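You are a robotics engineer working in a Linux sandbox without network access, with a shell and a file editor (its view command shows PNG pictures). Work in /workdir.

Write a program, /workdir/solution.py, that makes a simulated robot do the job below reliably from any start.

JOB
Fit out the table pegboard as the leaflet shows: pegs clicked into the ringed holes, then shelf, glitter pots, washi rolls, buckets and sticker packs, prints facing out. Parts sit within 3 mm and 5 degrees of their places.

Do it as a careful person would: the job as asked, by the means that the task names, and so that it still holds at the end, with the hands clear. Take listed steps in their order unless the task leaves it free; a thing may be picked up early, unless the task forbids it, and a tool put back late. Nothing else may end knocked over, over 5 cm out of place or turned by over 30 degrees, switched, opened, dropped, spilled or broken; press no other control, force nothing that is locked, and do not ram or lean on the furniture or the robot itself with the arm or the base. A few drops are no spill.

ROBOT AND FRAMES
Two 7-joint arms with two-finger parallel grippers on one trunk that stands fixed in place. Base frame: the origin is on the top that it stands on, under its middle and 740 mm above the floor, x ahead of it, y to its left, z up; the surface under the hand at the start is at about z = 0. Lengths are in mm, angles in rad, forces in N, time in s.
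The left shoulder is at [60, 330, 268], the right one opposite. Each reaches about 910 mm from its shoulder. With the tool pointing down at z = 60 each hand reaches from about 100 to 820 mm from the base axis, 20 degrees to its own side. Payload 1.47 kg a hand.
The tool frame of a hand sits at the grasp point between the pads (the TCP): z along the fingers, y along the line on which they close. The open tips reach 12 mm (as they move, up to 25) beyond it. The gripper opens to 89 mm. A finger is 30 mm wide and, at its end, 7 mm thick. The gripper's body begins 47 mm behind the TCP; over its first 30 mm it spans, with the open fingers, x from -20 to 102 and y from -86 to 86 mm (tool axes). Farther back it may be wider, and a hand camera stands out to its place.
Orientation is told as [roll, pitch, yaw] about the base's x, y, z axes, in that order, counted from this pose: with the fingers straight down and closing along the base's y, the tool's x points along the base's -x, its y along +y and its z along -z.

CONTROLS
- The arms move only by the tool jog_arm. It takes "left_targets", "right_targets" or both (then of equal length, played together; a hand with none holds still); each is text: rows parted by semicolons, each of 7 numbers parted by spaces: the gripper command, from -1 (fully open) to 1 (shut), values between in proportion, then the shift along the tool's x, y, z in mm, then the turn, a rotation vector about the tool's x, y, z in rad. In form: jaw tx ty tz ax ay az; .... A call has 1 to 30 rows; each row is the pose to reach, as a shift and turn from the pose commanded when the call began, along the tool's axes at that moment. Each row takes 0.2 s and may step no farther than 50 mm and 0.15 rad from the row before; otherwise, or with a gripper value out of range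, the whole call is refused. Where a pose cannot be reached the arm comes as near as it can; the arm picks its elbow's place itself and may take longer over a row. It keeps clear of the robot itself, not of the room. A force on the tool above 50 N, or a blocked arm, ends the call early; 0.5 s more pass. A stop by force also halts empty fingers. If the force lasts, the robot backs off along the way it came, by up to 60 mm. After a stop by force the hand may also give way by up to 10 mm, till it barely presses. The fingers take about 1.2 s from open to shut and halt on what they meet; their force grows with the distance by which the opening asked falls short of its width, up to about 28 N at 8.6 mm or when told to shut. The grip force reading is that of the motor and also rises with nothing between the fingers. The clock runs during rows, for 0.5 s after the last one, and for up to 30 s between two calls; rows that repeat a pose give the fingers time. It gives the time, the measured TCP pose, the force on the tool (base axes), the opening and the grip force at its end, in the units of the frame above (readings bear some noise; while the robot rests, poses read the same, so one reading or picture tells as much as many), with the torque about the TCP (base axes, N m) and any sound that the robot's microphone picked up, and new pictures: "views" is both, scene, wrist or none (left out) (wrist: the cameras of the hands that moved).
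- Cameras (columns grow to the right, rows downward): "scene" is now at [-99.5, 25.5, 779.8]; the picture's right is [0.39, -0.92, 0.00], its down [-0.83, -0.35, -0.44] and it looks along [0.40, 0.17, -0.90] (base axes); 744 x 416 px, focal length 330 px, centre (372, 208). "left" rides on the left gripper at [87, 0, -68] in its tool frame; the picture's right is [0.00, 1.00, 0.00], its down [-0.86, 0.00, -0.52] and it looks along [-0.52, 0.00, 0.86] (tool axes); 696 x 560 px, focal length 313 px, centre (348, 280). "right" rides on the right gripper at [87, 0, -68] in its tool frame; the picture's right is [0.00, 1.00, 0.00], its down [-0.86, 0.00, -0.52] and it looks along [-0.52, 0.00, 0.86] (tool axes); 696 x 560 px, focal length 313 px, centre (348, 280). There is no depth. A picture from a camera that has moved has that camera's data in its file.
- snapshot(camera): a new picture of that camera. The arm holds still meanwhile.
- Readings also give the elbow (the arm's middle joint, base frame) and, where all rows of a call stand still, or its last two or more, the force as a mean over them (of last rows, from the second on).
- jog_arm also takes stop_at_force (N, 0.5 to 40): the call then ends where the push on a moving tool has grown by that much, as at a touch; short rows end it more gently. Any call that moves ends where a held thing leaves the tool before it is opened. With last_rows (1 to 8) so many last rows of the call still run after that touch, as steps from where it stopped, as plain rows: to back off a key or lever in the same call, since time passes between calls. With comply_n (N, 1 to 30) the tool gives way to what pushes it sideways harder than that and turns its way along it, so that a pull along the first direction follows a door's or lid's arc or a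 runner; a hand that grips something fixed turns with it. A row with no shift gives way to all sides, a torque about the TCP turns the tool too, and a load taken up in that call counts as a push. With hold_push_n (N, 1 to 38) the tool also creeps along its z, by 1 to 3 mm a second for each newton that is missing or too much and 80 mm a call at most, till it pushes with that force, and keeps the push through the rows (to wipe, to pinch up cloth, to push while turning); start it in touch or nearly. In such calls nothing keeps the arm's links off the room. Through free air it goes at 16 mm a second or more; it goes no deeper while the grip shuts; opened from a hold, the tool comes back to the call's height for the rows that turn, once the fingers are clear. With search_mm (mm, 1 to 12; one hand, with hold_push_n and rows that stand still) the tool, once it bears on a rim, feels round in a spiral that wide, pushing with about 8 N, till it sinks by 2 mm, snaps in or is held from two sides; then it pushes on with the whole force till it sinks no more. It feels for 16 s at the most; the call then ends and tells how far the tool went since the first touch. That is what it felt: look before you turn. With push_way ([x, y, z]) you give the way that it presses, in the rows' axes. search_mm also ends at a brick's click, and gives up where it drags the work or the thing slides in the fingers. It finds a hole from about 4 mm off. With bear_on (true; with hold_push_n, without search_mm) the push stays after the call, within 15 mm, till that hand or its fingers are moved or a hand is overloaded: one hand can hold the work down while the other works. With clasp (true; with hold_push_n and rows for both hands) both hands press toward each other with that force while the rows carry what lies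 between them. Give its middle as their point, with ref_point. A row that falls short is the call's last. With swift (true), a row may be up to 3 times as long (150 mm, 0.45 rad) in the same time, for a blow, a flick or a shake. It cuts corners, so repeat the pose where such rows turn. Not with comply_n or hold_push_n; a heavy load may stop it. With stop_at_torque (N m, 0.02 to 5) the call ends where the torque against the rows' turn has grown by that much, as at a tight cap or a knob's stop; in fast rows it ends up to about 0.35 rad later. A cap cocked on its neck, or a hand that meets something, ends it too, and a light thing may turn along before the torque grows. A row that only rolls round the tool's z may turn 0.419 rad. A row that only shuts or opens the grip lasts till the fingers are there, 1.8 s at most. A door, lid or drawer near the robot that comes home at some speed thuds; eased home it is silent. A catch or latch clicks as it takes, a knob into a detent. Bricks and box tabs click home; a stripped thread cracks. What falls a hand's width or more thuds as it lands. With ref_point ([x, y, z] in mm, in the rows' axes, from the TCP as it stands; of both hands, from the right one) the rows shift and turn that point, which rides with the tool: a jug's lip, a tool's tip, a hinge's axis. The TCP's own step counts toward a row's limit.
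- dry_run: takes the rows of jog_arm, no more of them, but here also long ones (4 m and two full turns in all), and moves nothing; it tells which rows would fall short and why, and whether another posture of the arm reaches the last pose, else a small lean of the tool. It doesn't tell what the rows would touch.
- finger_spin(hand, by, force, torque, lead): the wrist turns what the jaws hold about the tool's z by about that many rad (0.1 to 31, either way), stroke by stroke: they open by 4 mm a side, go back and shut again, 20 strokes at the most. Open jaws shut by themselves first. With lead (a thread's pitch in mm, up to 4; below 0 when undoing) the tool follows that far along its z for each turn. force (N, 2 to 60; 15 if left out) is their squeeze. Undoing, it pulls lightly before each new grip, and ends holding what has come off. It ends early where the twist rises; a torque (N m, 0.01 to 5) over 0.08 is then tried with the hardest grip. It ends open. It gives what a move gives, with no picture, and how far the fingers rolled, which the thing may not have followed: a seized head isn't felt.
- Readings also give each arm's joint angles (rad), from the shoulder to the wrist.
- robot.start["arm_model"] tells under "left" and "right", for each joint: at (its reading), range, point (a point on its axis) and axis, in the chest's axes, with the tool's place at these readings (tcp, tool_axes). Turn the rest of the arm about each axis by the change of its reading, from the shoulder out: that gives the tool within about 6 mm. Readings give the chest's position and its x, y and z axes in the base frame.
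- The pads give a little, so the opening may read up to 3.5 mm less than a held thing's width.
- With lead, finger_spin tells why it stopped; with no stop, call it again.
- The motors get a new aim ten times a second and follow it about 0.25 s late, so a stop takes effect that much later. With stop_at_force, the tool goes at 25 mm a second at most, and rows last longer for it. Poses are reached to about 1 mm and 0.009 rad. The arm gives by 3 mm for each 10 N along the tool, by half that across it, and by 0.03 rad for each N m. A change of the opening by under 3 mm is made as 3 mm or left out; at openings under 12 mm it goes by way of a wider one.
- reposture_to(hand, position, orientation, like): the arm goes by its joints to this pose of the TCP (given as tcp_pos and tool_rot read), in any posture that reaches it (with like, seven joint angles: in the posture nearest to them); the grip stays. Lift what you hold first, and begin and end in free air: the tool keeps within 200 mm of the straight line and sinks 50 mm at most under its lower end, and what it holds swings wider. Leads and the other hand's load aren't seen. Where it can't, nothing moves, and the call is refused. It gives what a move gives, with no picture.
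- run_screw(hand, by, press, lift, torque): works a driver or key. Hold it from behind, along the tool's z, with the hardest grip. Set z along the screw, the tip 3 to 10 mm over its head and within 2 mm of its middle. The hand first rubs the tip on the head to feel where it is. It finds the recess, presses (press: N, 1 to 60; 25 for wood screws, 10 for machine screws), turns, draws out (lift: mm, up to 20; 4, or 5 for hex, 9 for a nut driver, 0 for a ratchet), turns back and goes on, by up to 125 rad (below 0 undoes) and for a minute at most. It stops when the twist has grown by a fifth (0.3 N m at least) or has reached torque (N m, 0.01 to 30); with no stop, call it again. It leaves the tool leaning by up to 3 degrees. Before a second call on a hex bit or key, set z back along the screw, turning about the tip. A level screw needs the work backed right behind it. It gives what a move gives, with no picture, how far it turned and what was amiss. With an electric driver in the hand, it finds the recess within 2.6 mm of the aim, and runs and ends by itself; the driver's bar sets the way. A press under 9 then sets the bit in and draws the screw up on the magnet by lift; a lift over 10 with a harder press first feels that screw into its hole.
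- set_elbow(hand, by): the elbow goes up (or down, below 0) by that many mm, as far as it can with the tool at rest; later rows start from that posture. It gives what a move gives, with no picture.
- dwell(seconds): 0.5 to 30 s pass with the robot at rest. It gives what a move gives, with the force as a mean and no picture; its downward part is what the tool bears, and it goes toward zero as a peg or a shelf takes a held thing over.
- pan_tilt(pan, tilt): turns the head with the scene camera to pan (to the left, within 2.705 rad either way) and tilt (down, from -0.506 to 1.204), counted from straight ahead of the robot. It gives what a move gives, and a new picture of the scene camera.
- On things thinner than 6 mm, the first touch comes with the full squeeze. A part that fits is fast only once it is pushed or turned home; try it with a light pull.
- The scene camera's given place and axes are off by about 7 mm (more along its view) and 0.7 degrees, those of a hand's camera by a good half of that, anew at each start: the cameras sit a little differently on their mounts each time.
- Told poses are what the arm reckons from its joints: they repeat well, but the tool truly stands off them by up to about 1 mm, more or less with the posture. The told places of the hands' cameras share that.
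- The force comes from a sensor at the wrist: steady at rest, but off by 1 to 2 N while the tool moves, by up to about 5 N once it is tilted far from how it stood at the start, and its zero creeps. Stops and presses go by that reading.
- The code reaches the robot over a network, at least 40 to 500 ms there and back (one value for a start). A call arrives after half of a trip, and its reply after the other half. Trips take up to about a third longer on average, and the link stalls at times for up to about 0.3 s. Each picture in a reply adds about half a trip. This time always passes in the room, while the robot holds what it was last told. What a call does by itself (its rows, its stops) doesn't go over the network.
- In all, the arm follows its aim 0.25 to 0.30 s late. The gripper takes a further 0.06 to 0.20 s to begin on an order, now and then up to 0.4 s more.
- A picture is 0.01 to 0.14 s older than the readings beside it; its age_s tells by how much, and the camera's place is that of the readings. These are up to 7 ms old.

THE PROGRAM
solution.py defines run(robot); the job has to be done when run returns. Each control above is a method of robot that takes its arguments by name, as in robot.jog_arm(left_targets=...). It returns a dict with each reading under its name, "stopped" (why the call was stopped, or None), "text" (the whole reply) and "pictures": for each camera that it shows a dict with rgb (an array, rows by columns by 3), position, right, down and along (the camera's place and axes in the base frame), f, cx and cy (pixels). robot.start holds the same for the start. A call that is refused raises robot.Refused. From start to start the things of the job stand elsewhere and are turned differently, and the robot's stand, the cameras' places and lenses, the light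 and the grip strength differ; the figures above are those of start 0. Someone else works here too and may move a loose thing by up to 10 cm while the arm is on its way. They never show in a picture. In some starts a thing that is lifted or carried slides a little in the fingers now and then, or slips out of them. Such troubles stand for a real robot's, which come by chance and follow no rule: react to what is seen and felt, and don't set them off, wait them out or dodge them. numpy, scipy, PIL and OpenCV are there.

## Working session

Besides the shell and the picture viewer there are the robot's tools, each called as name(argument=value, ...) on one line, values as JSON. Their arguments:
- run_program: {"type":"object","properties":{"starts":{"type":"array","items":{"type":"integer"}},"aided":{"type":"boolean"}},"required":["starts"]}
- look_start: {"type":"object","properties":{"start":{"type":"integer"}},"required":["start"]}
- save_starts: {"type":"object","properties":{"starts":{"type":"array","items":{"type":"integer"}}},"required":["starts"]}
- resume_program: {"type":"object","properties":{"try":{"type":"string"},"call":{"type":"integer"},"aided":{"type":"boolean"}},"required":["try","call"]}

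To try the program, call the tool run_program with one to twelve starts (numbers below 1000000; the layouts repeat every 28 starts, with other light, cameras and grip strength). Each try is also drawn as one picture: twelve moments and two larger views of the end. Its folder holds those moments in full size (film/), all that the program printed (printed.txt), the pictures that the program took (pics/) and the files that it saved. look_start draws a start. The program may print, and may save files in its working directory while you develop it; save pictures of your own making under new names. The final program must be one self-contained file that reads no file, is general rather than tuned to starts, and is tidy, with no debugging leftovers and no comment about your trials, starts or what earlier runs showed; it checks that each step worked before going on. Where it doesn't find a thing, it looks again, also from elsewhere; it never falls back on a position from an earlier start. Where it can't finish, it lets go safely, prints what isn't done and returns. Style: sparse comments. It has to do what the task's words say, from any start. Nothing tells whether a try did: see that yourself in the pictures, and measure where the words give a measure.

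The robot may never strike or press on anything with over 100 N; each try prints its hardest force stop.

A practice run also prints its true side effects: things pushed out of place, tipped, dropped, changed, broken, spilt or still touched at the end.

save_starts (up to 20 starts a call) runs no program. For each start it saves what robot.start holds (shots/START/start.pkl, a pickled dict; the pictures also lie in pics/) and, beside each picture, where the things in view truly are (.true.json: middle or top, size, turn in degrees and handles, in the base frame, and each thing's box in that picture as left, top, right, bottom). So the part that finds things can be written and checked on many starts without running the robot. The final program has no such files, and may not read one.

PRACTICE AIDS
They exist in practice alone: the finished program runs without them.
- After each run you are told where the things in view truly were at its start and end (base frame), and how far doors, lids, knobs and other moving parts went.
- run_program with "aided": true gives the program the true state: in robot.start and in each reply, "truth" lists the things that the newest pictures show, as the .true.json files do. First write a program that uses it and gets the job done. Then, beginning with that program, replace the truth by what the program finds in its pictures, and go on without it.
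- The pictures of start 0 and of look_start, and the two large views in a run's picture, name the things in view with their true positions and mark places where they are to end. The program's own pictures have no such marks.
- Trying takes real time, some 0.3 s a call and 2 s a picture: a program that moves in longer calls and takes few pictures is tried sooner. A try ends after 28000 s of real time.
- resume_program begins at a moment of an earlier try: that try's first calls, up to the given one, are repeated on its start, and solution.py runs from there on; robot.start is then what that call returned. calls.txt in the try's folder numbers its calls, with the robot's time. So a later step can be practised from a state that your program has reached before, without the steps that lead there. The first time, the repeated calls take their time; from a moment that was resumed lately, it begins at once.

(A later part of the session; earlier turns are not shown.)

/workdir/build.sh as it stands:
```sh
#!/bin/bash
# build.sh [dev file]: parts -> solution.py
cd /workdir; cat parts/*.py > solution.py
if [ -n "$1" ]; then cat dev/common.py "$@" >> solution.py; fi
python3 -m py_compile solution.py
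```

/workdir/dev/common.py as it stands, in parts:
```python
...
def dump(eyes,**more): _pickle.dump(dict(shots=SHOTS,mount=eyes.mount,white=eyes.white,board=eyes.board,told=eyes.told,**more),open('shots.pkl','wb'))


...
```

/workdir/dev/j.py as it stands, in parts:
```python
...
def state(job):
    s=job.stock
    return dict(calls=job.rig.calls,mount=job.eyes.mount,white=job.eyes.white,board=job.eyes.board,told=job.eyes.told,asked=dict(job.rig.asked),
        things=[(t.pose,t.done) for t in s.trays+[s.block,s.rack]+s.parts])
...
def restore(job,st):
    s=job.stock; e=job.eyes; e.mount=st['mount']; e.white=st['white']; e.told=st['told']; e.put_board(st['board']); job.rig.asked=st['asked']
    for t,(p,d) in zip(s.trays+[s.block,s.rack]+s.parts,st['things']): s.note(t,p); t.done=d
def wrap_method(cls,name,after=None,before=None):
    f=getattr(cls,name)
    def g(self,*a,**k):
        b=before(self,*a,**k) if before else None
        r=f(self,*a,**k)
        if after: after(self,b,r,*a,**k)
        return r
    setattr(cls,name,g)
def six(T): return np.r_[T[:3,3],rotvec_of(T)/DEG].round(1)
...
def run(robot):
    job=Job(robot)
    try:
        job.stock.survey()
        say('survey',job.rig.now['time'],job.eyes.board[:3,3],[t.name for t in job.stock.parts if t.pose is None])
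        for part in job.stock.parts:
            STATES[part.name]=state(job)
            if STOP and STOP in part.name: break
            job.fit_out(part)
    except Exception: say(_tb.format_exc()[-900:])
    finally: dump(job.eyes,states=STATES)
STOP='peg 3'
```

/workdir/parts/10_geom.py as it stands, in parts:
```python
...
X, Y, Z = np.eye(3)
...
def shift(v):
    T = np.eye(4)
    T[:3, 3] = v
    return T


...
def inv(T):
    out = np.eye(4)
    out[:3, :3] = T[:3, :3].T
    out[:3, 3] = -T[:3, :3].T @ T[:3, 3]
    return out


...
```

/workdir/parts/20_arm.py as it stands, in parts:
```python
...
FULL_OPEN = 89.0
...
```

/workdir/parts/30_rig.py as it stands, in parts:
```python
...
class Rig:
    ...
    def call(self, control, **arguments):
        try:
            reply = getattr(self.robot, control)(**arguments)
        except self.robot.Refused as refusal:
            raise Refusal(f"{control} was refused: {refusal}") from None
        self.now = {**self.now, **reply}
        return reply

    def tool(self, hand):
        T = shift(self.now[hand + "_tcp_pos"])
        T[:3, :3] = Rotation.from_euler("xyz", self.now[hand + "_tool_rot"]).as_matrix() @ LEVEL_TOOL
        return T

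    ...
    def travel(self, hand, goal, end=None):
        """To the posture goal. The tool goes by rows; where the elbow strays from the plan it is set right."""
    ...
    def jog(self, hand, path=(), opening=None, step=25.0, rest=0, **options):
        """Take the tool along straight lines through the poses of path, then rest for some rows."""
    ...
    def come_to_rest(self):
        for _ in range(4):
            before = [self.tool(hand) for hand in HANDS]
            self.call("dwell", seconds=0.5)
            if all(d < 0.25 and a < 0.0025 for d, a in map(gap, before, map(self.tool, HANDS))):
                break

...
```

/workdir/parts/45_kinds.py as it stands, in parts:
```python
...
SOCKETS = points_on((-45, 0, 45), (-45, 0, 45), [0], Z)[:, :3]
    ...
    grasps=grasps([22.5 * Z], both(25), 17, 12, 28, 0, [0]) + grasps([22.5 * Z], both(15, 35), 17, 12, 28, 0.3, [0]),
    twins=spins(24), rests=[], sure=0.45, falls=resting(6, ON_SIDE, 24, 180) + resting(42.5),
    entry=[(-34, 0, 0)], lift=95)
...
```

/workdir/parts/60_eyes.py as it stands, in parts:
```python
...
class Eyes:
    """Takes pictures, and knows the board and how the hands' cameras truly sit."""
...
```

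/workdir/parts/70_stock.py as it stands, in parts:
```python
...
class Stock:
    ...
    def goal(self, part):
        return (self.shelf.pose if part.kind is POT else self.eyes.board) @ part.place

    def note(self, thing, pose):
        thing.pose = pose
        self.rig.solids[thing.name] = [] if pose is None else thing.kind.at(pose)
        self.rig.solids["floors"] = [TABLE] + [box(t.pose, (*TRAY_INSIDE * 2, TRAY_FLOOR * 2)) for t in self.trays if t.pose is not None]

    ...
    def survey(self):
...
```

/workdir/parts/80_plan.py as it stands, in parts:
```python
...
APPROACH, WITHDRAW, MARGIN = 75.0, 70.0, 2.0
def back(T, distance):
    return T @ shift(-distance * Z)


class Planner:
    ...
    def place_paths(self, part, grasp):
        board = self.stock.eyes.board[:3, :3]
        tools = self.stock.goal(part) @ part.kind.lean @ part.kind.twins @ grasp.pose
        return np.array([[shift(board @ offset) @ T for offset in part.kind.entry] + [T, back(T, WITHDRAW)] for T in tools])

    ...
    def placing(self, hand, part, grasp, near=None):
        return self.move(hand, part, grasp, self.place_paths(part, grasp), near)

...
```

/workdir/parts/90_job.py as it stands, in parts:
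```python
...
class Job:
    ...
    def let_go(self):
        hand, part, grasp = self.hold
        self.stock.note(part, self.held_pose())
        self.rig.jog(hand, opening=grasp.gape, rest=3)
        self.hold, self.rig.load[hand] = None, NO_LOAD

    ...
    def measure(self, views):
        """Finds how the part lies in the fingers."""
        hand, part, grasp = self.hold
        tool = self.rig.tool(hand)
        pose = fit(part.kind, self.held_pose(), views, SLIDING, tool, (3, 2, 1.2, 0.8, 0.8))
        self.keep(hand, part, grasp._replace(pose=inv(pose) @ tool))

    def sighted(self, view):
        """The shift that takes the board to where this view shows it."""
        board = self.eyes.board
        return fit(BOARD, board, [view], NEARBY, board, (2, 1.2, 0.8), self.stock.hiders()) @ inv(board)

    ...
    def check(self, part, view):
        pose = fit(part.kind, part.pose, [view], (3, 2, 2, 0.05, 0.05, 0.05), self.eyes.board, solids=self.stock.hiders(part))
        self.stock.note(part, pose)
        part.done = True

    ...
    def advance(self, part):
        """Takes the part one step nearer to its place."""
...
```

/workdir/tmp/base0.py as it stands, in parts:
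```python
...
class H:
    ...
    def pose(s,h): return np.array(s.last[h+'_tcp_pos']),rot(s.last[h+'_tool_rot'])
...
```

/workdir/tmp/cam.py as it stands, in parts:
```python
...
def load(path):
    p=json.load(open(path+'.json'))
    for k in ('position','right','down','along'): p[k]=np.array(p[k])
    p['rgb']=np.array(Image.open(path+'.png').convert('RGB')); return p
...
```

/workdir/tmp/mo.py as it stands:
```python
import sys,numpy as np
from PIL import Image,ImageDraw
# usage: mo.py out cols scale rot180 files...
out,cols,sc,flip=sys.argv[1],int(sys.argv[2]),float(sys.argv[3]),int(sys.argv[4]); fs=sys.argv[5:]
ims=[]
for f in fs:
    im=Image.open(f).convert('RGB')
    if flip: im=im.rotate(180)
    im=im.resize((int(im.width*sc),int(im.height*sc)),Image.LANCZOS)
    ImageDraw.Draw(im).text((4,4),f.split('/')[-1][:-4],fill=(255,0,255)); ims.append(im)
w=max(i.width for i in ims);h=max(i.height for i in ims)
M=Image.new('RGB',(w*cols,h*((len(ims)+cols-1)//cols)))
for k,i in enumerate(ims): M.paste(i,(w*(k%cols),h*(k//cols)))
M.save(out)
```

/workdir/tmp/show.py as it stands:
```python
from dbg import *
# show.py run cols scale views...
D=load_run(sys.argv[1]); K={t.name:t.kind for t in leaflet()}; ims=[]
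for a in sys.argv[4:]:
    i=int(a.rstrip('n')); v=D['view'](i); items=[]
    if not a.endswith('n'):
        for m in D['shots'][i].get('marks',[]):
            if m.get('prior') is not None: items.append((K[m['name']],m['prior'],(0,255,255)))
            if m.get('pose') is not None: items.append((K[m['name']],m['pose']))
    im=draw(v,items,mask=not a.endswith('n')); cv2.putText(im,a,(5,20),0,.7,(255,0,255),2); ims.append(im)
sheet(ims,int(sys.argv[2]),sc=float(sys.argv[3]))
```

View /workdir/runs/018_start0/film.png

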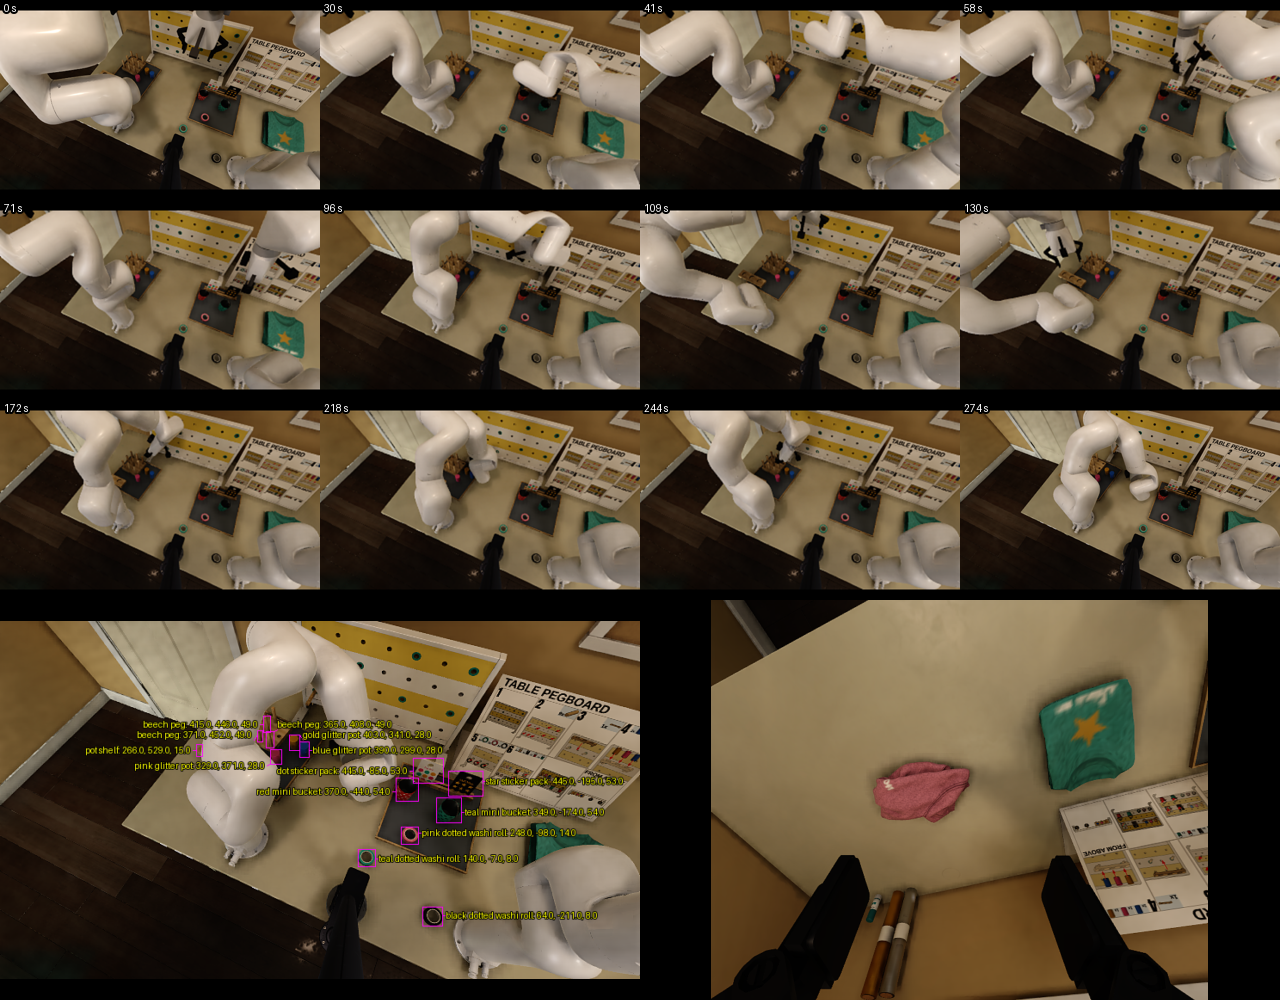

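```bash
cd /workdir
cat > tmp/mkres.py <<'E'
import sys,pickle,base64
D=pickle.load(open(f'runs/{sys.argv[1]}/shots.pkl','rb')); st=D['states'][sys.argv[2]]
open('dev/state.py','w').write(f"import base64 as _b\nRESUME=_pickle.loads(_b.b64decode({base64.b64encode(pickle.dumps(st))!r}))\n")
print('resume at call',st['calls'])
E
python3 tmp/mkres.py 018_start0 'peg 1'
cat > dev/e7.py <<'E'
def run(robot):
    job=Job(robot); rig=job.rig; rig.calls=RESUME['calls']; restore(job,RESUME)
    s=job.stock; p=s.parts[0]; s.note(p,s.block.pose@shift(SOCKETS[8]+42.5*Z)); s.note(s.parts[8],s.block.pose@shift(SOCKETS[0]+42.5*Z))
    job.advance(p)
    hand,_,g=job.hold
    move=job.planner.placing(hand,p,g); rig.travel(hand,move.first,move.path[0])
    def raw(d,n=1,**k):
        jaw=1-2*rig.asked[hand]/FULL_OPEN
        rig.call('jog_arm',**{hand+'_targets':';'.join([f'{jaw} {d[0]} {d[1]} {d[2]} 0 0 0']*n)},**k)
    rig.come_to_rest(); T0=rig.tool(hand); tot=np.zeros(3); rnd=np.random.default_rng(1)
    for d in [(0,0,0),(0,0,0),(.3,0,0),(.3,0,0),(.3,0,0),(.3,0,0),(-.3,0,0),(-.3,0,0),(-.3,0,0),(0,0,0),(0,1,0),(0,1,0),(0,-1,0),(0,-1,0),(0,0,-1),(0,0,-1),(0,0,1),(0,0,1),(0,0,-15),(0,0,15),(0,0,-15),(0,0,15),(0,10,0),(0,-10,0),(0,-10,0),(0,10,0),(.01,0,0),(.01,0,0)]:
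        raw(d); tot+=d; a=six(inv(T0@shift(tot))@rig.tool(hand)); rig.call('dwell',seconds=1); b=six(inv(T0@shift(tot))@rig.tool(hand))
        print(d,a[:3],b)
    view=job.eyes.view(hand); job.measure([view])
    *entry,goal,clear=job.sighted(view)@job.planner.place_paths(p,job.hold.grasp)[move.index]
    rig.jog(hand,[shift(-23*X)@goal],step=5,rest=2); w=X@goal[:3,:3]
    for k in range(17):
        raw(w*2,3)
        print((rig.tool(hand)[:3,3]-goal[:3,3]).round(1),rig.now.get(hand+'_mean force'),rig.now[hand+'_wrist_torque'],rig.now[hand+'_grasp_force'],[l for l in rig.now['text'].split('\n') if 'heard' in l or 'stop' in l])
    job.eyes.view(hand); job.let_go(); rig.jog(hand,[back(rig.tool(hand),WITHDRAW)],step=12); job.stock.note(p,s.goal(p)); job.check(p,job.eyes.view(hand)); print(rig.now.keys())
    dump(job.eyes)
E
./build.sh dev/j.py dev/state.py dev/e7.py
```

```text
resume at call 63
```

resume_program(try="018_start0", call=63, aided=true)

```text
start 0: the program crashed; ended at 131 s after 0 calls; force stops 0; side effects: none; picture: runs/019_start0/film.png
truly, at the start (base frame, mm): pot shelf middle [266.0, 529.0, 15.0], turned -96.0 degrees; gold glitter pot middle [403.0, 341.0, 28.0], turned -8.0 degrees; pink glitter pot middle [329.0, 371.0, 28.0], turned 72.0 degrees; blue glitter pot middle [390.0, 299.0, 28.0], turned -10.0 degrees; black dotted washi roll middle [64.0, -211.0, 8.0], turned 40.0 degrees; pink dotted washi roll middle [248.0, -98.0, 14.0], turned 157.0 degrees; teal dotted washi roll middle [140.0, -7.0, 8.0], turned 154.0 degrees; teal mini bucket middle [349.0, -174.0, 54.0], turned 39.0 degrees; red mini bucket middle [370.0, -44.0, 54.0], turned 90.0 degrees; star sticker pack middle [445.0, -195.0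, 53.0], turned -90.0 degrees; dot sticker pack middle [445.0, -85.0, 53.0], turned -90.0 degrees; beech peg middle [377.0, 497.0, 49.0], turned 82.0 degrees; beech peg middle [371.0, 452.0, 49.0], turned 82.0 degrees; beech peg middle [365.0, 408.0, 49.0], turned 82.0 degrees; beech peg middle [421.0, 491.0, 49.0], turned 82.0 degrees; beech peg middle [416.0, 446.0, 49.0], turned 82.0 degrees
truly, at the end (base frame, mm): pot shelf middle [266.0, 529.0, 15.0], turned -96.0 degrees; gold glitter pot middle [403.0, 341.0, 28.0], turned -8.0 degrees; pink glitter pot middle [329.0, 371.0, 28.0], turned 72.0 degrees; blue glitter pot middle [390.0, 299.0, 28.0], turned -10.0 degrees; black dotted washi roll middle [64.0, -211.0, 8.0], turned 40.0 degrees; pink dotted washi roll middle [248.0, -98.0, 14.0], turned 157.0 degrees; teal dotted washi roll middle [140.0, -7.0, 8.0], turned 154.0 degrees; teal mini bucket middle [349.0, -174.0, 54.0], turned 39.0 degrees; red mini bucket middle [370.0, -44.0, 54.0], turned 90.0 degrees; star sticker pack middle [445.0, -195.0, 53.0], turned -90.0 degrees; dot sticker pack middle [445.0, -85.0, 53.0], turned -90.0 degrees; beech peg middle [377.0, 497.0, 49.0], turned 82.0 degrees; beech peg middle [371.0, 452.0, 49.0], turned 82.0 degrees; beech peg middle [365.0, 408.0, 49.0], turned 82.0 degrees; beech peg middle [421.0, 491.0, 49.0], turned 82.0 degrees; beech peg middle [416.0, 446.0, 49.0], turned 82.0 degrees
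Traceback (most recent call last):
  File "solution.py", line 1720, in run
    job=Job(robot); rig=job.rig; rig.calls=RESUME['calls']; restore(job,RESUME)
  File "solution.py", line 1480, in __init__
    self.eyes = Eyes(self.rig)
                ~~~~^^^^^^^^^^
  File "solution.py", line 1066, in __init__
    picture = rig.now["pictures"][hand]
              ~~~~~~~~~~~~~~~~~~~^^^^^^
KeyError: 'right'
```

```bash
cd /workdir && python3 - <<'E'
p='dev/j.py'; s=open(p).read()
s=s.replace("def wrap_method(", '''def make_job(robot):
    if 'RESUME' not in globals(): return Job(robot)
    def init(self,rig): self.rig=rig
    Eyes.__init__=init
    job=Job(robot); job.rig.calls=RESUME['calls']; job.rig.call('dwell',seconds=0.5); restore(job,RESUME); return job
def wrap_method(''',1)
s=s.replace("""    job=Job(robot)
    try:
        job.stock.survey()
""","""    job=make_job(robot)
    try:
        if 'RESUME' not in globals(): job.stock.survey()
""").replace("            if STOP and","            if part.done: continue\n            if STOP and")
open(p,'w').write(s)
p='dev/e7.py'; s=open(p).read()
s=s.replace("job=Job(robot); rig=job.rig; rig.calls=RESUME['calls']; restore(job,RESUME)","job=make_job(robot); rig=job.rig")
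open(p,'w').write(s)
E
./build.sh dev/j.py dev/state.py dev/e7.py
```

```text
(no output)
```

resume_program(try="018_start0", call=63, aided=true)

```text
start 0: the program crashed; ended at 142 s after 7 calls; force stops 0; side effects: none; picture: runs/020_start0/film.png
truly, at the start (base frame, mm): pot shelf middle [266.0, 529.0, 15.0], turned -96.0 degrees; gold glitter pot middle [403.0, 341.0, 28.0], turned -8.0 degrees; pink glitter pot middle [329.0, 371.0, 28.0], turned 72.0 degrees; blue glitter pot middle [390.0, 299.0, 28.0], turned -10.0 degrees; black dotted washi roll middle [64.0, -211.0, 8.0], turned 40.0 degrees; pink dotted washi roll middle [248.0, -98.0, 14.0], turned 157.0 degrees; teal dotted washi roll middle [140.0, -7.0, 8.0], turned 154.0 degrees; teal mini bucket middle [349.0, -174.0, 54.0], turned 39.0 degrees; red mini bucket middle [370.0, -44.0, 54.0], turned 90.0 degrees; star sticker pack middle [445.0, -195.0, 53.0], turned -90.0 degrees; dot sticker pack middle [445.0, -85.0, 53.0], turned -90.0 degrees; beech peg middle [377.0, 497.0, 49.0], turned 82.0 degrees; beech peg middle [371.0, 452.0, 49.0], turned 82.0 degrees; beech peg middle [365.0, 408.0, 49.0], turned 82.0 degrees; beech peg middle [421.0, 491.0, 49.0], turned 82.0 degrees; beech peg middle [416.0, 446.0, 49.0], turned 82.0 degrees
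truly, at the end (base frame, mm): pot shelf middle [266.0, 529.0, 15.0], turned -96.0 degrees; gold glitter pot middle [403.0, 341.0, 28.0], turned -8.0 degrees; pink glitter pot middle [329.0, 371.0, 28.0], turned 72.0 degrees; blue glitter pot middle [390.0, 299.0, 28.0], turned -10.0 degrees; black dotted washi roll middle [64.0, -211.0, 8.0], turned 40.0 degrees; pink dotted washi roll middle [248.0, -98.0, 14.0], turned 157.0 degrees; teal dotted washi roll middle [140.0, -7.0, 8.0], turned 154.0 degrees; teal mini bucket middle [349.0, -174.0, 54.0], turned 39.0 degrees; red mini bucket middle [370.0, -44.0, 54.0], turned 90.0 degrees; star sticker pack middle [445.0, -195.0, 53.0], turned -90.0 degrees; dot sticker pack middle [445.0, -85.0, 53.0], turned -90.0 degrees; beech peg middle [377.0, 497.0, 49.0], turned 82.0 degrees; beech peg middle [371.0, 452.0, 49.0], turned 82.0 degrees; beech peg middle [365.0, 408.0, 49.0], turned 82.0 degrees; beech peg middle [421.0, 491.0, 49.0], turned 82.0 degrees; beech peg middle [416.0, 446.0, 49.0], turned 82.0 degrees
peg 1 t133 #64 left cost 4.7
  confirm peg 1 v0 False L0.44 moved [0. 0. 0.] est-true [-0.1 -1.  -0.5] yaw 82.0 tilt 0
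Traceback (most recent call last):
  File "solution.py", line 1728, in run
    job.advance(p)
    ~~~~~~~~~~~^^^
  File "solution.py", line 1597, in advance
    return self.pick(part, plan)
           ~~~~~~~~~^^^^^^^^^^^^
  File "solution.py", line 1697, in g
    r=f(self,*a,**k)
  File "solution.py", line 1518, in pick
    raise Trouble("it is not where it was")
<run_path>.Trouble: it is not where it was
```

```bash
cd /workdir && sed -i 's/twins=spins(24), rests=\[\], sure=0.45, falls=resting(6/twins=spins(24), rests=[], sure=0.25, falls=resting(6/' parts/45_kinds.py && ./build.sh dev/j.py dev/state.py dev/e7.py
```

```text
(no output)
```

resume_program(try="018_start0", call=63, aided=true)

```text
start 0: the program ran to its end; ended at 275 s after 100 calls; force stops 0; side effects: none; picture: runs/021_start0/film.png
truly, at the start (base frame, mm): pot shelf middle [266.0, 529.0, 15.0], turned -96.0 degrees; gold glitter pot middle [403.0, 341.0, 28.0], turned -8.0 degrees; pink glitter pot middle [329.0, 371.0, 28.0], turned 72.0 degrees; blue glitter pot middle [390.0, 299.0, 28.0], turned -10.0 degrees; black dotted washi roll middle [64.0, -211.0, 8.0], turned 40.0 degrees; pink dotted washi roll middle [248.0, -98.0, 14.0], turned 157.0 degrees; teal dotted washi roll middle [140.0, -7.0, 8.0], turned 154.0 degrees; teal mini bucket middle [349.0, -174.0, 54.0], turned 39.0 degrees; red mini bucket middle [370.0, -44.0, 54.0], turned 90.0 degrees; star sticker pack middle [445.0, -195.0, 53.0], turned -90.0 degrees; dot sticker pack middle [445.0, -85.0, 53.0], turned -90.0 degrees; beech peg middle [377.0, 497.0, 49.0], turned 82.0 degrees; beech peg middle [371.0, 452.0, 49.0], turned 82.0 degrees; beech peg middle [365.0, 408.0, 49.0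], turned 82.0 degrees; beech peg middle [421.0, 491.0, 49.0], turned 82.0 degrees; beech peg middle [416.0, 446.0, 49.0], turned 82.0 degrees
truly, at the end (base frame, mm): pot shelf middle [266.0, 529.0, 15.0], turned -96.0 degrees; gold glitter pot middle [403.0, 341.0, 28.0], turned -8.0 degrees; pink glitter pot middle [329.0, 371.0, 28.0], turned 72.0 degrees; blue glitter pot middle [390.0, 299.0, 28.0], turned -10.0 degrees; black dotted washi roll middle [64.0, -211.0, 8.0], turned 40.0 degrees; pink dotted washi roll middle [248.0, -98.0, 14.0], turned 157.0 degrees; teal dotted washi roll middle [140.0, -7.0, 8.0], turned 154.0 degrees; teal mini bucket middle [349.0, -174.0, 54.0], turned 39.0 degrees; red mini bucket middle [370.0, -44.0, 54.0], turned 90.0 degrees; star sticker pack middle [445.0, -195.0, 53.0], turned -90.0 degrees; dot sticker pack middle [445.0, -85.0, 53.0], turned -90.0 degrees; beech peg middle [551.0, 340.0, 100.0], turned -90.0 degrees; beech peg middle [365.0, 408.0, 49.0], turned 82.0 degrees; beech peg middle [410.0, 402.0, 49.0], turned 82.0 degrees; beech peg middle [454.0, 396.0, 49.0], turned 82.0 degrees; peg tray middle [350.0, 410.0, 12.0], turned -98.0 degrees
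.4] [-0.3  0.   0.6 -0.   0.1 -0. ]
(0, 0, 15) [-0.1  1.   0.5] [-0.   0.9  0.3 -0.   0.1 -0. ]
(0, 0, -15) [0.3 0.4 0.2] [ 0.1  0.5  0.4 -0.   0.1 -0. ]
(0, 0, 15) [-0.5  0.5  0.4] [-0.4  0.4  0.1 -0.   0.1 -0. ]
(0, 10, 0) [-0.2  0.3  0.1] [-0.3  0.3  0.2 -0.   0.1 -0. ]
(0, -10, 0) [-0.2  1.  -0.2] [-0.2  1.1 -0.1  0.   0.   0. ]
(0, -10, 0) [-0.4  0.6  0.3] [-0.3  0.6  0.1  0.   0.   0. ]
(0, 10, 0) [-0.2  0.1 -0.2] [-0.4  0.1 -0.1  0.   0.   0. ]
(0.01, 0, 0) [-0.4  0.1 -0.1] [-0.4  0.1 -0.1  0.   0.   0. ]
(0.01, 0, 0) [-0.4  0.1 -0.1] [-0.4  0.1 -0.1  0.   0.   0. ]
  measure v1 slide [-0.2  0.1 -1.2  0.1 -0.5  0.1] w 11.9 est-true [-1.9  1.4 -0.9] yaw -90.0 tilt 90
  sighted [-0.1  1.3 -0.3]
[-20.6   0.8   0.1] [-0.95, -0.02, 0.86] [-0.09, 0.12, -0.09] 27.6 []
[-19.4   0.7  -0.1] [-1.42, 0.6, 1.1] [-0.08, 0.11, 0.01] 27.7 []
[-17.9   0.6  -0. ] [-3.4, 0.8, 1.68] [-0.08, 0.07, 0.0] 27.7 []
[-16.6   0.6  -0. ] [-5.17, 0.54, 1.9] [-0.09, 0.06, -0.03] 28.0 []
[-14.4   0.5   0.4] [-3.56, 1.21, 0.65] [-0.09, 0.13, -0.01] 27.9 []
[-11.6   0.6  -0. ] [-3.62, 1.35, 1.83] [-0.09, 0.07, 0.01] 28.0 []
[-10.5   0.7  -0. ] [-5.69, 0.73, 2.33] [-0.08, 0.01, -0.02] 28.1 []
[-10.    0.8   0.2] [-8.1, 0.89, 2.34] [-0.08, 0.05, -0.02] 27.7 []
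[-9.1  0.6 -0. ] [-10.92, 0.48, 3.1] [-0.08, -0.01, -0.04] 28.1 []
[-8.4  0.3 -0.1] [-13.03, 0.9, 3.62] [-0.1, -0.03, 0.0] 28.0 []
[-4.6  0.7  0.2] [-9.85, 0.98, 2.71] [-0.09, 0.02, -0.05] 27.8 ['heard: snap']
[-4.4  0.6  0.1] [-14.26, 0.81, 4.12] [-0.08, -0.06, -0.07] 27.6 []
[-4.3  0.6 -0.1] [-19.66, 0.39, 5.97] [-0.08, -0.16, -0.07] 27.7 []
[-4.2  0.7 -0.3] [-22.42, -0.18, 7.1] [-0.09, -0.21, -0.08] 27.7 []
[-1.2  1.2 -0.6] [-20.68, 0.5, 6.42] [-0.1, -0.16, 0.03] 27.7 []
[-1.   1.3 -0.8] [-25.29, -0.15, 8.51] [-0.1, -0.24, 0.0] 27.8 []
[ 2.9  1.4 -0.5] [-20.5, 0.72, 7.37] [-0.1, -0.21, 0.02] 28.5 []
  check v3 released-goal [0. 0. 0.] est-goal [-0.   1.2 -0.7] est-true [ 2.3  0.2 -1.5] yaw -90.0 tilt 91
dict_keys(['stopped', 'text', 'time', 'left_tcp_pos', 'left_tool_rot', 'left_contact_force', 'left_wrist_torque', 'left_opening', 'left_grasp_force', 'left_joint angles', 'left_elbow', 'right_tcp_pos', 'right_tool_rot', 'right_contact_force', 'right_wrist_torque', 'right_opening', 'right_grasp_force', 'right_joint angles', 'right_elbow', 'chest position', 'chest axes', 'head pan, tilt', 'taken', 'truth', 'pictures', 'arm_model', 'left_mean force', 'right_mean force', "left joints allow a turn about the tool's z of", 'heard'])
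```

```bash
cd /workdir && head -22 runs/021_start0/printed.txt; cat tmp/cam.py
```

```text
peg 1 t133 #64 left cost 4.7
  confirm peg 1 v0 True L0.44 moved [ 0.6 -2.3  0. ] est-true [ 0.5 -3.3 -0.5] yaw 82.0 tilt 0
(0, 0, 0) [0. 0. 0.] [0. 0. 0. 0. 0. 0.]
(0, 0, 0) [0. 0. 0.] [0. 0. 0. 0. 0. 0.]
(0.3, 0, 0) [-0.3  0.   0. ] [-0.3  0.   0.   0.   0.   0. ]
(0.3, 0, 0) [-0.6  0.   0. ] [-0.6  0.   0.   0.   0.   0. ]
(0.3, 0, 0) [-0.1  0.3  0.2] [-0.2  0.3  0.1 -0.   0.1 -0. ]
(0.3, 0, 0) [-0.5  0.3  0.1] [-0.5  0.3  0.1 -0.   0.1 -0. ]
(-0.3, 0, 0) [-0.2  0.3  0.1] [-0.2  0.3  0.1 -0.   0.1 -0. ]
(-0.3, 0, 0) [0.1 0.3 0.1] [ 0.1  0.3  0.1 -0.   0.1 -0. ]
(-0.3, 0, 0) [-0.5  0.6 -0. ] [-0.3  0.6 -0.  -0.   0.1 -0. ]
(0, 0, 0) [-0.3  0.6 -0. ] [-0.3  0.6 -0.  -0.   0.1 -0. ]
(0, 1, 0) [-0.3 -0.4 -0. ] [-0.3 -0.4 -0.  -0.   0.1 -0. ]
(0, 1, 0) [ 0.3 -0.  -0.2] [ 0.3 -0.  -0.2 -0.   0.1 -0. ]
(0, -1, 0) [ 0.3  1.  -0.2] [ 0.3  1.  -0.2 -0.   0.1 -0. ]
(0, -1, 0) [-0.5  0.9 -0.1] [-0.5  1.  -0.1 -0.   0.1 -0. ]
(0, 0, -1) [-0.3  0.5 -0.2] [-0.3  0.5 -0.1 -0.   0.1 -0. ]
(0, 0, -1) [-0.1  0.5 -0. ] [-0.   0.5  0.1 -0.   0.1 -0. ]
(0, 0, 1) [ 0.   0.6 -0.1] [-0.1  0.6 -0.2 -0.   0.1 -0. ]
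(0, 0, 1) [-0.4  0.8 -0.1] [-0.5  0.8 -0.1 -0.   0.1 -0. ]
(0, 0, -15) [0.1 0.  0.4] [-0.3  0.   0.6 -0.   0.1 -0. ]
(0, 0, 15) [-0.1  1.   0.5] [-0.   0.9  0.3 -0.   0.1 -0. ]
import json,numpy as np
from PIL import Image
def load(path):
    p=json.load(open(path+'.json'))
    for k in ('position','right','down','along'): p[k]=np.array(p[k])
    p['rgb']=np.array(Image.open(path+'.png').convert('RGB')); return p
def ray(p,u,v): return p['along']+p['right']*(u-p['cx'])/p['f']+p['down']*(v-p['cy'])/p['f']
def atz(p,u,v,z):
    r=ray(p,u,v); return p['position']+r*(z-p['position'][2])/r[2]
def tri(obs):
    A=np.zeros((3,3));b=np.zeros(3)
    for p,u,v in obs:
        r=ray(p,u,v);r/=np.linalg.norm(r);M=np.eye(3)-np.outer(r,r);A+=M;b+=M@p['position']
    return np.linalg.solve(A,b)
def proj(p,X):
    d=np.asarray(X,float)-p['position']; z=d@p['along']
    return np.stack([p['cx']+p['f']*(d@p['right'])/z,p['cy']+p['f']*(d@p['down'])/z],-1)
import cv2
def rect(p,o,a,b,ra,rb,sc=2,grid=20,gain=1.):
    A,B=np.meshgrid(np.arange(ra[0],ra[1],1/sc),np.arange(rb[0],rb[1],1/sc))
    X=np.array(o,float)+A[...,None]*np.array(a,float)+B[...,None]*np.array(b,float)
    uv=proj(p,X).astype(np.float32)-.5
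    im=cv2.remap(p['rgb'],uv[...,0],uv[...,1],cv2.INTER_CUBIC)
    im=(255*(im/255.)**(1/gain)).astype(np.uint8)
    if grid:
        o2=im.copy()
        for x in range(int(np.ceil(ra[0]/grid))*grid,int(ra[1]),grid):
            u=int((x-ra[0])*sc);cv2.line(o2,(u,0),(u,im.shape[0]),(0,255,255),1)
        for y in range(int(np.ceil(rb[0]/grid))*grid,int(rb[1]),grid):
            v=int((y-rb[0])*sc);cv2.line(o2,(0,v),(im.shape[1],v),(0,255,255),1)
        im=cv2.addWeighted(im,.7,o2,.3,0)
        for x in range(int(np.ceil(ra[0]/grid))*grid,int(ra[1]),grid): cv2.putText(im,str(x),(int((x-ra[0])*sc)+1,10),0,.33,(0,255,0))
        for y in range(int(np.ceil(rb[0]/grid))*grid,int(rb[1]),grid): cv2.putText(im,str(y),(0,int((y-rb[0])*sc)-1),0,.33,(0,255,0))
    return im
```

```bash
cd /workdir && python3 tmp/crop.py tmp/m0.png 1.6 runs/006_start0/pics/046_right.png 190 70 520 290 5 runs/006_start0/pics/042_right.png 350 140 520 270 6 runs/006_start0/pics/038_right.png 370 170 520 240 5; python3 tmp/mo.py tmp/m1.png 2 1 1 runs/006_start0/pics/049_right.png runs/006_start0/pics/052_right.png
```

```text
(no output)
```

View /workdir/tmp/m0.png

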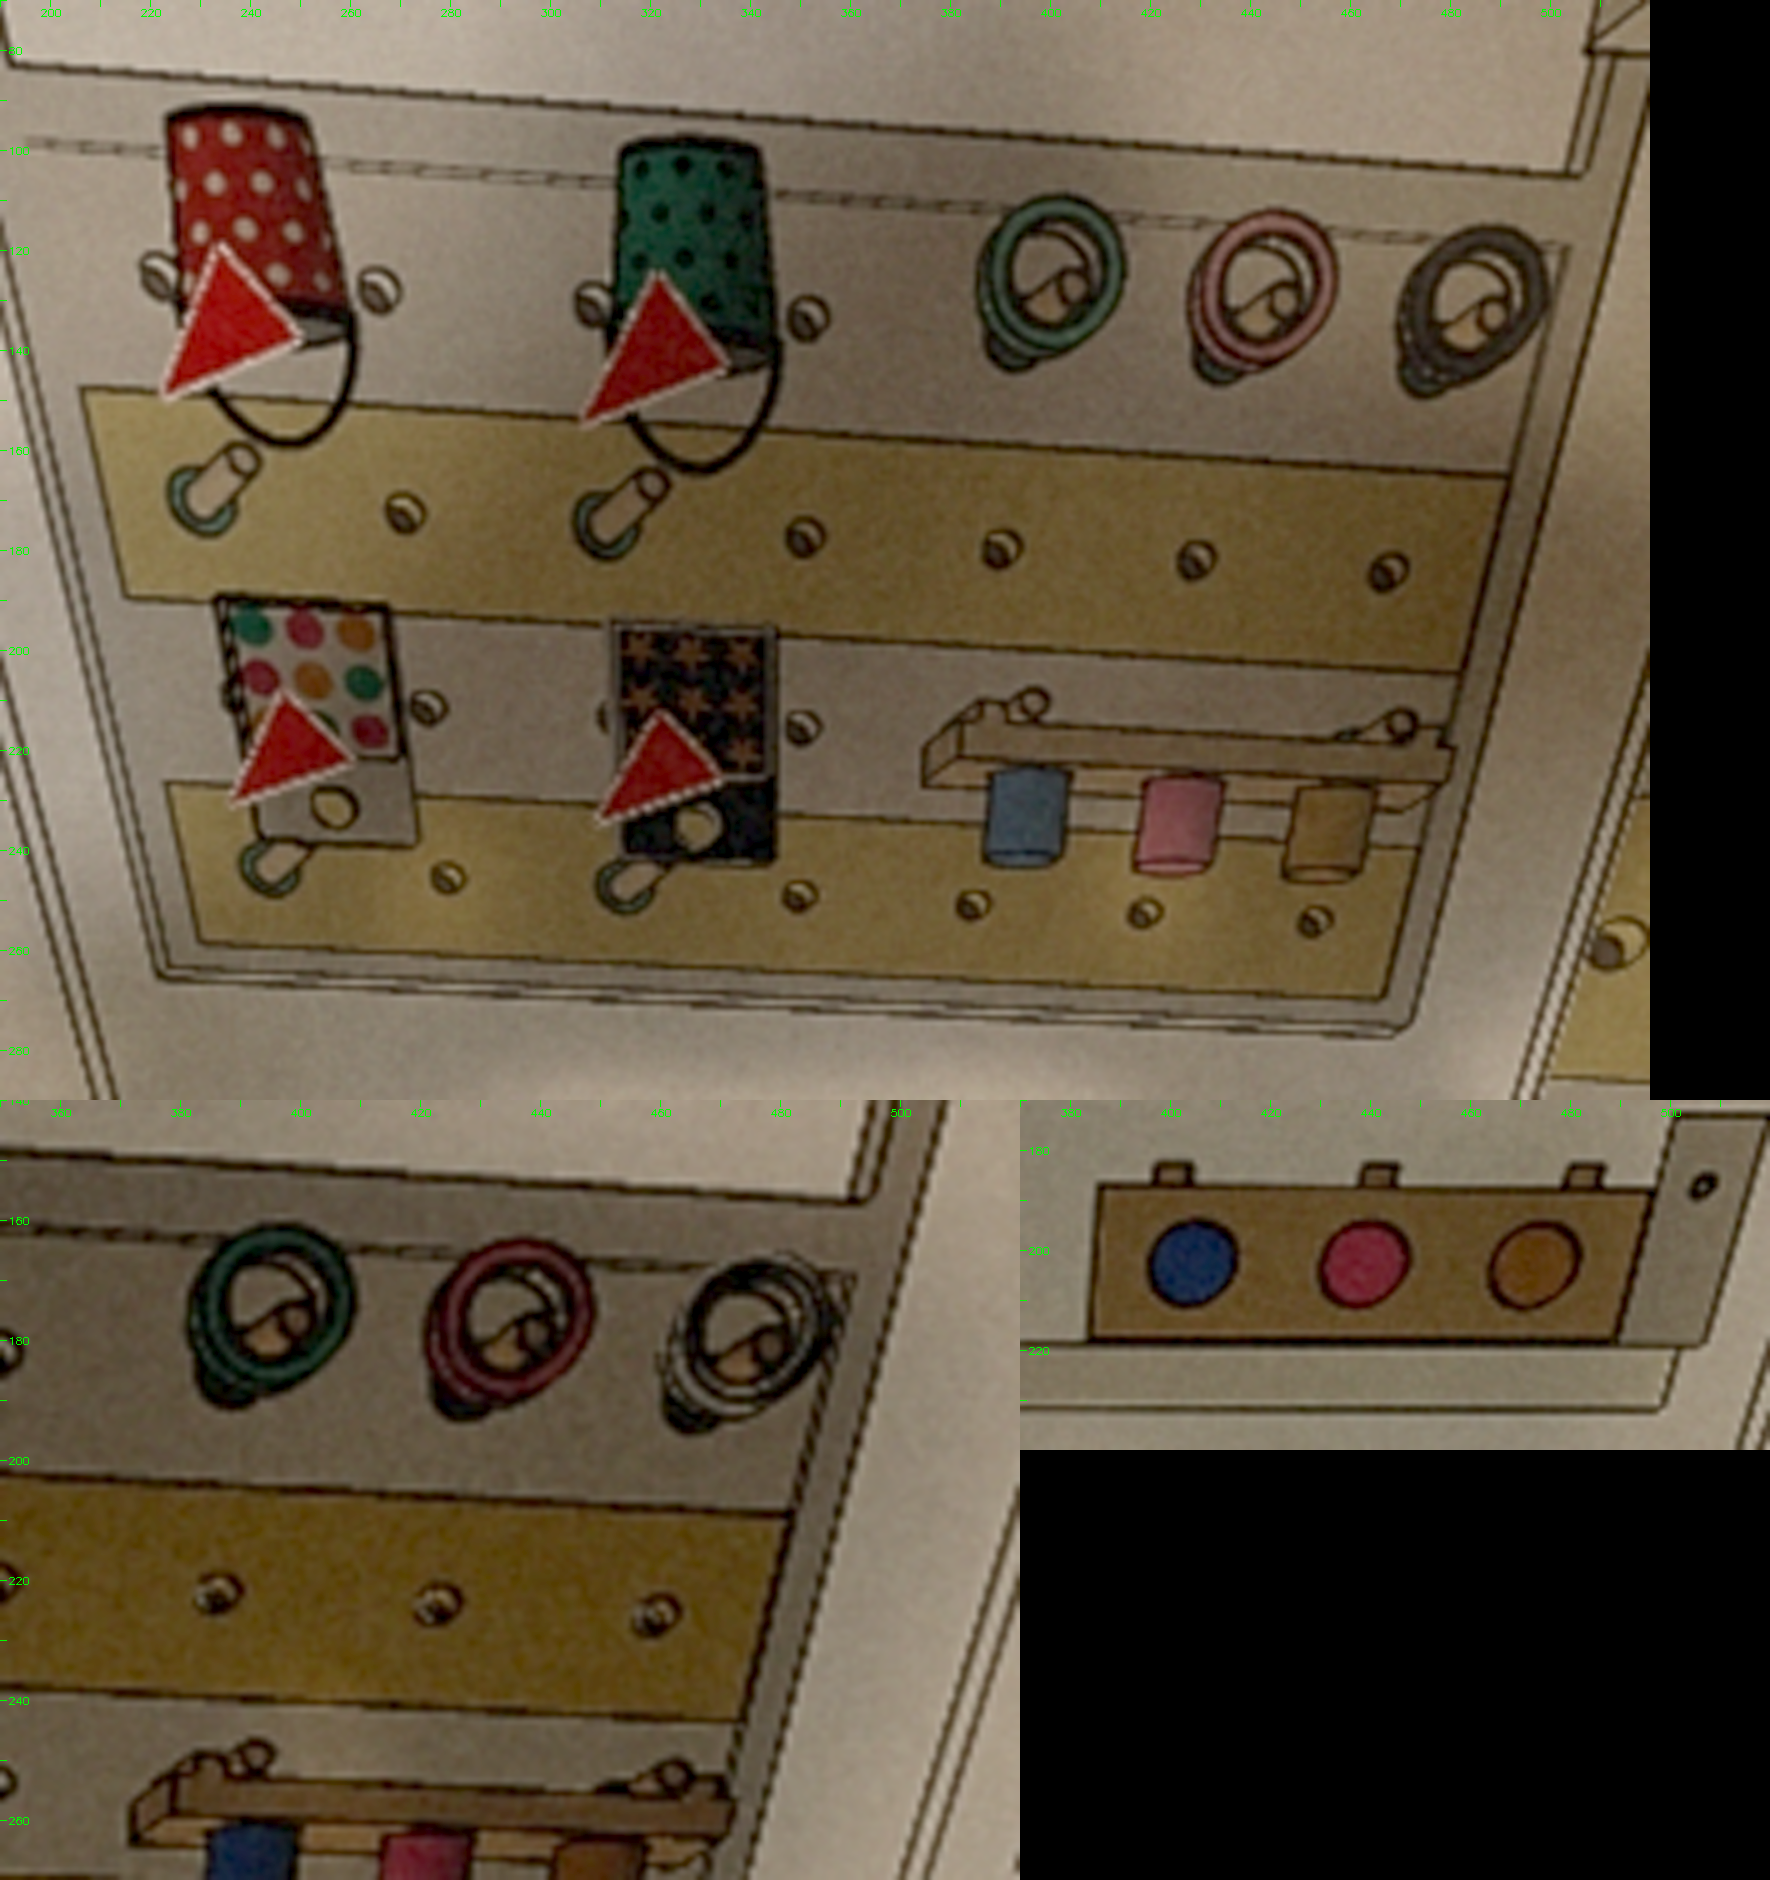

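```bash
cd /workdir && cat > tmp/leaf.py <<'E'
import numpy as np,cv2
from PIL import Image
from scipy.ndimage import map_coordinates,gaussian_filter
from scipy.optimize import minimize
im=np.array(Image.open('runs/006_start0/pics/046_right.png').convert('RGB')).astype(float)
g=np.log(im.max(2)+10); dark=gaussian_filter(g,2.0)-gaussian_filter(g,.6)
P={(5,1):(405,514),(3,1):(806,538),(2,1):(1002,550),(1,1):(1196,561),(0,1):(1388,572),(5,0):(380,291),(3,0):(808,318),(5,2):(428,708),(3,2):(803,728),(5,3):(448,878),(3,3):(800,896),(2,3):(973,905),(1,3):(1145,913),(0,3):(1315,921)}
src=np.array([((3-c)*70,r*70) for c,r in P],float); dst=np.array([(190+u/5,70+v/5) for u,v in P.values()])
H,_=cv2.findHomography(src,dst)
a=np.linspace(0,2*np.pi,40,endpoint=False); C=np.stack([np.cos(a),np.sin(a)],1)
def pr(H,p): q=np.c_[p,np.ones(len(p))]@H.T; return q[:,:2]/q[:,2:]
def D(uv): return map_coordinates(dark,[uv[:,1]-.5,uv[:,0]-.5],order=3,prefilter=False).mean()
def circ(c,r,bounds=2.):
    f=lambda x:-D(pr(H,c+x[:2]+(r+x[2])*C))
    o=min((minimize(f,[dx,dy,0],method='Nelder-Mead',options=dict(initial_simplex=np.array([dx,dy,0])+np.vstack([np.zeros(3),np.eye(3)*.7]))) for dx in(-1,1) for dy in (-1,1)),key=lambda o:o.fun)
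    return c+o.x[:2],r+o.x[2],-o.fun
for it in range(2):
    new=np.array([circ(s,6.15)[0] for s in src]); H,_=cv2.findHomography(src,pr(H,new))
print('hole resid',(new-src).std(0))
Hi=np.linalg.inv(H); back=lambda u,v:pr(Hi,np.array([[190+u/5,70+v/5]]))[0]
tips={(6,1):(243,460),(4,1):(652,485),(2,2):(1031,704),(0,2):(1399,724),(2,0):(1071,288),(1,0):(1281,303),(0,0):(1489,316)}
offs=[]
for (c,r),uv in tips.items():
    p,rad,s=circ(back(*uv),6); o=p-((3-c)*70,r*70); offs.append(o); print('tip',c,r,o.round(1),round(rad,1),round(s,2))
o=np.median(offs,0)/67.5; print(o)
for c,uv in {2:(1058,272),1:(1270,288),0:(1481,302)}.items():
    for r in (22,14.5):
        p,rad,s=circ(back(*uv),r); d=p-((3-c)*70,0); print('roll',c,d.round(1),'r',round(rad,1),round(s,2),'front by y',round(d[0]/o[0],1),'by z (drop 8.5)',round((d[1]+8.5)/o[1],1))
out=cv2.warpPerspective(im.astype(np.uint8),np.array([[-6,0,6*270],[0,-6,6*50],[0,0,1]])@Hi@np.array([[1,0,.5],[0,1,.5],[0,0,1]]),(1500,700),flags=cv2.INTER_CUBIC)
out=(255*(out/255)**.6).astype(np.uint8)
for c in range(3):
    for d,dz,r,col in ((0,0,11.2,(0,0,255)),(67.5,0,6,(0,0,255)),(47.5,-8.5,22,(255,0,0)),(47.5,-8.5,14.5,(255,0,0)),(32.5,-8.5,22,(0,255,0)),(32.5,-8.5,14.5,(0,255,0))):
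        for p in np.array([(3-c)*70,dz])+o*d+r*C: cv2.circle(out,(int(round(6*(270-p[0]))),int(round(6*(50-p[1])))),1,col,-1)
Image.fromarray(out).save('tmp/m0.png')
E
python3 tmp/leaf.py
```

```text
hole resid [0.19415752 0.08565292]
tip 6 1 [ 16.  -13.9] 5.0 0.23
tip 4 1 [ 16.2 -13.9] 4.9 0.25
tip 2 2 [ 16.2 -14.2] 5.0 0.25
tip 0 2 [ 16.8 -13.5] 5.1 0.31
tip 2 0 [ 17.  -13.6] 5.4 0.22
tip 1 0 [ 17.1 -13.7] 5.5 0.28
tip 0 0 [ 16.7 -14. ] 5.2 0.21
[ 0.24796119 -0.20522297]
roll 2 [  9.9 -17.5] r 22.0 0.26 front by y 39.8 by z (drop 8.5) 43.8
roll 2 [ 10.1 -17.8] r 15.7 0.33 front by y 40.9 by z (drop 8.5) 45.4
roll 1 [ 10.  -17.6] r 22.2 0.18 front by y 40.4 by z (drop 8.5) 44.2
roll 1 [ 10.2 -17.8] r 15.4 0.31 front by y 41.3 by z (drop 8.5) 45.3
roll 0 [ 10.4 -17.8] r 16.1 0.22 front by y 41.8 by z (drop 8.5) 45.4
roll 0 [ 10.4 -17.8] r 16.1 0.22 front by y 41.8 by z (drop 8.5) 45.4
```

View /workdir/tmp/m0.png

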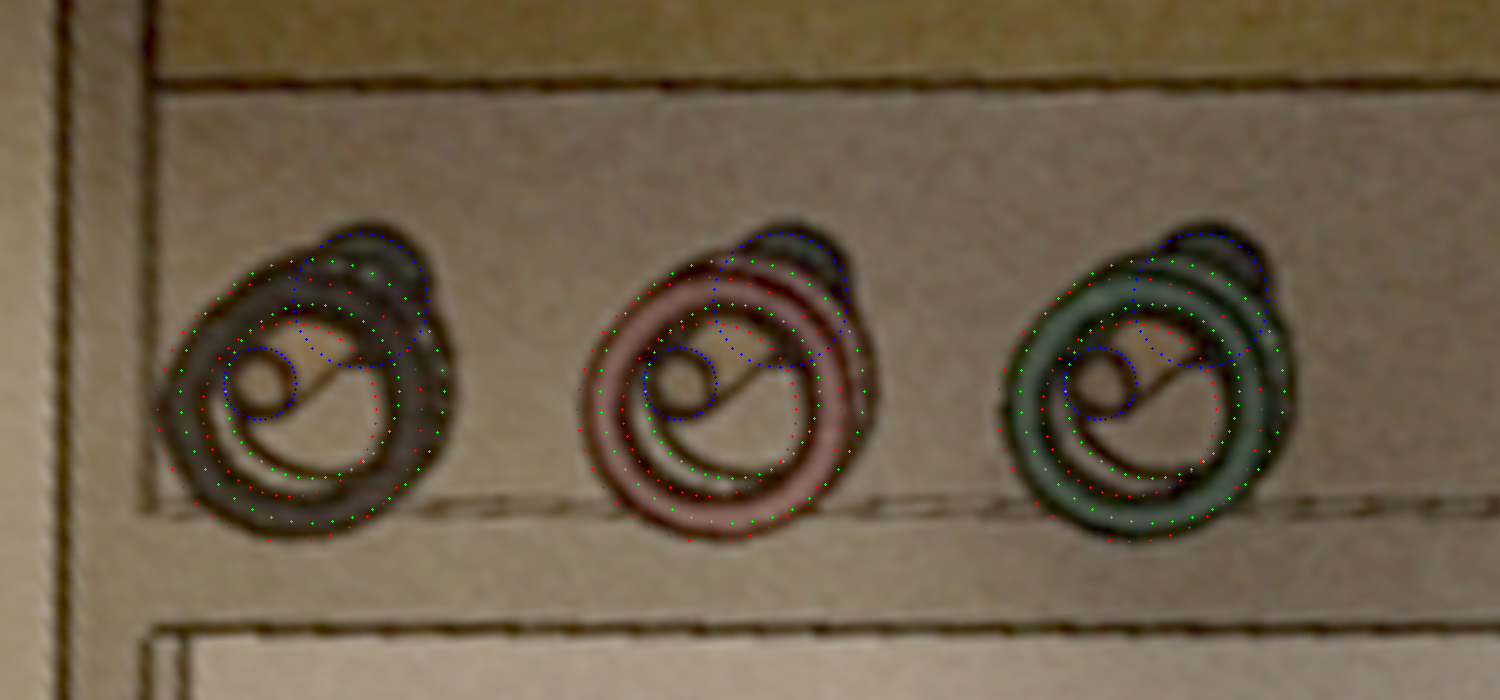

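```bash
cd /workdir && python3 tmp/crop.py tmp/m0.png 1.6 runs/006_start0/pics/042_right.png 190 130 510 320 5 runs/006_start0/pics/038_right.png 190 160 520 240 5
```

```text
(no output)
```

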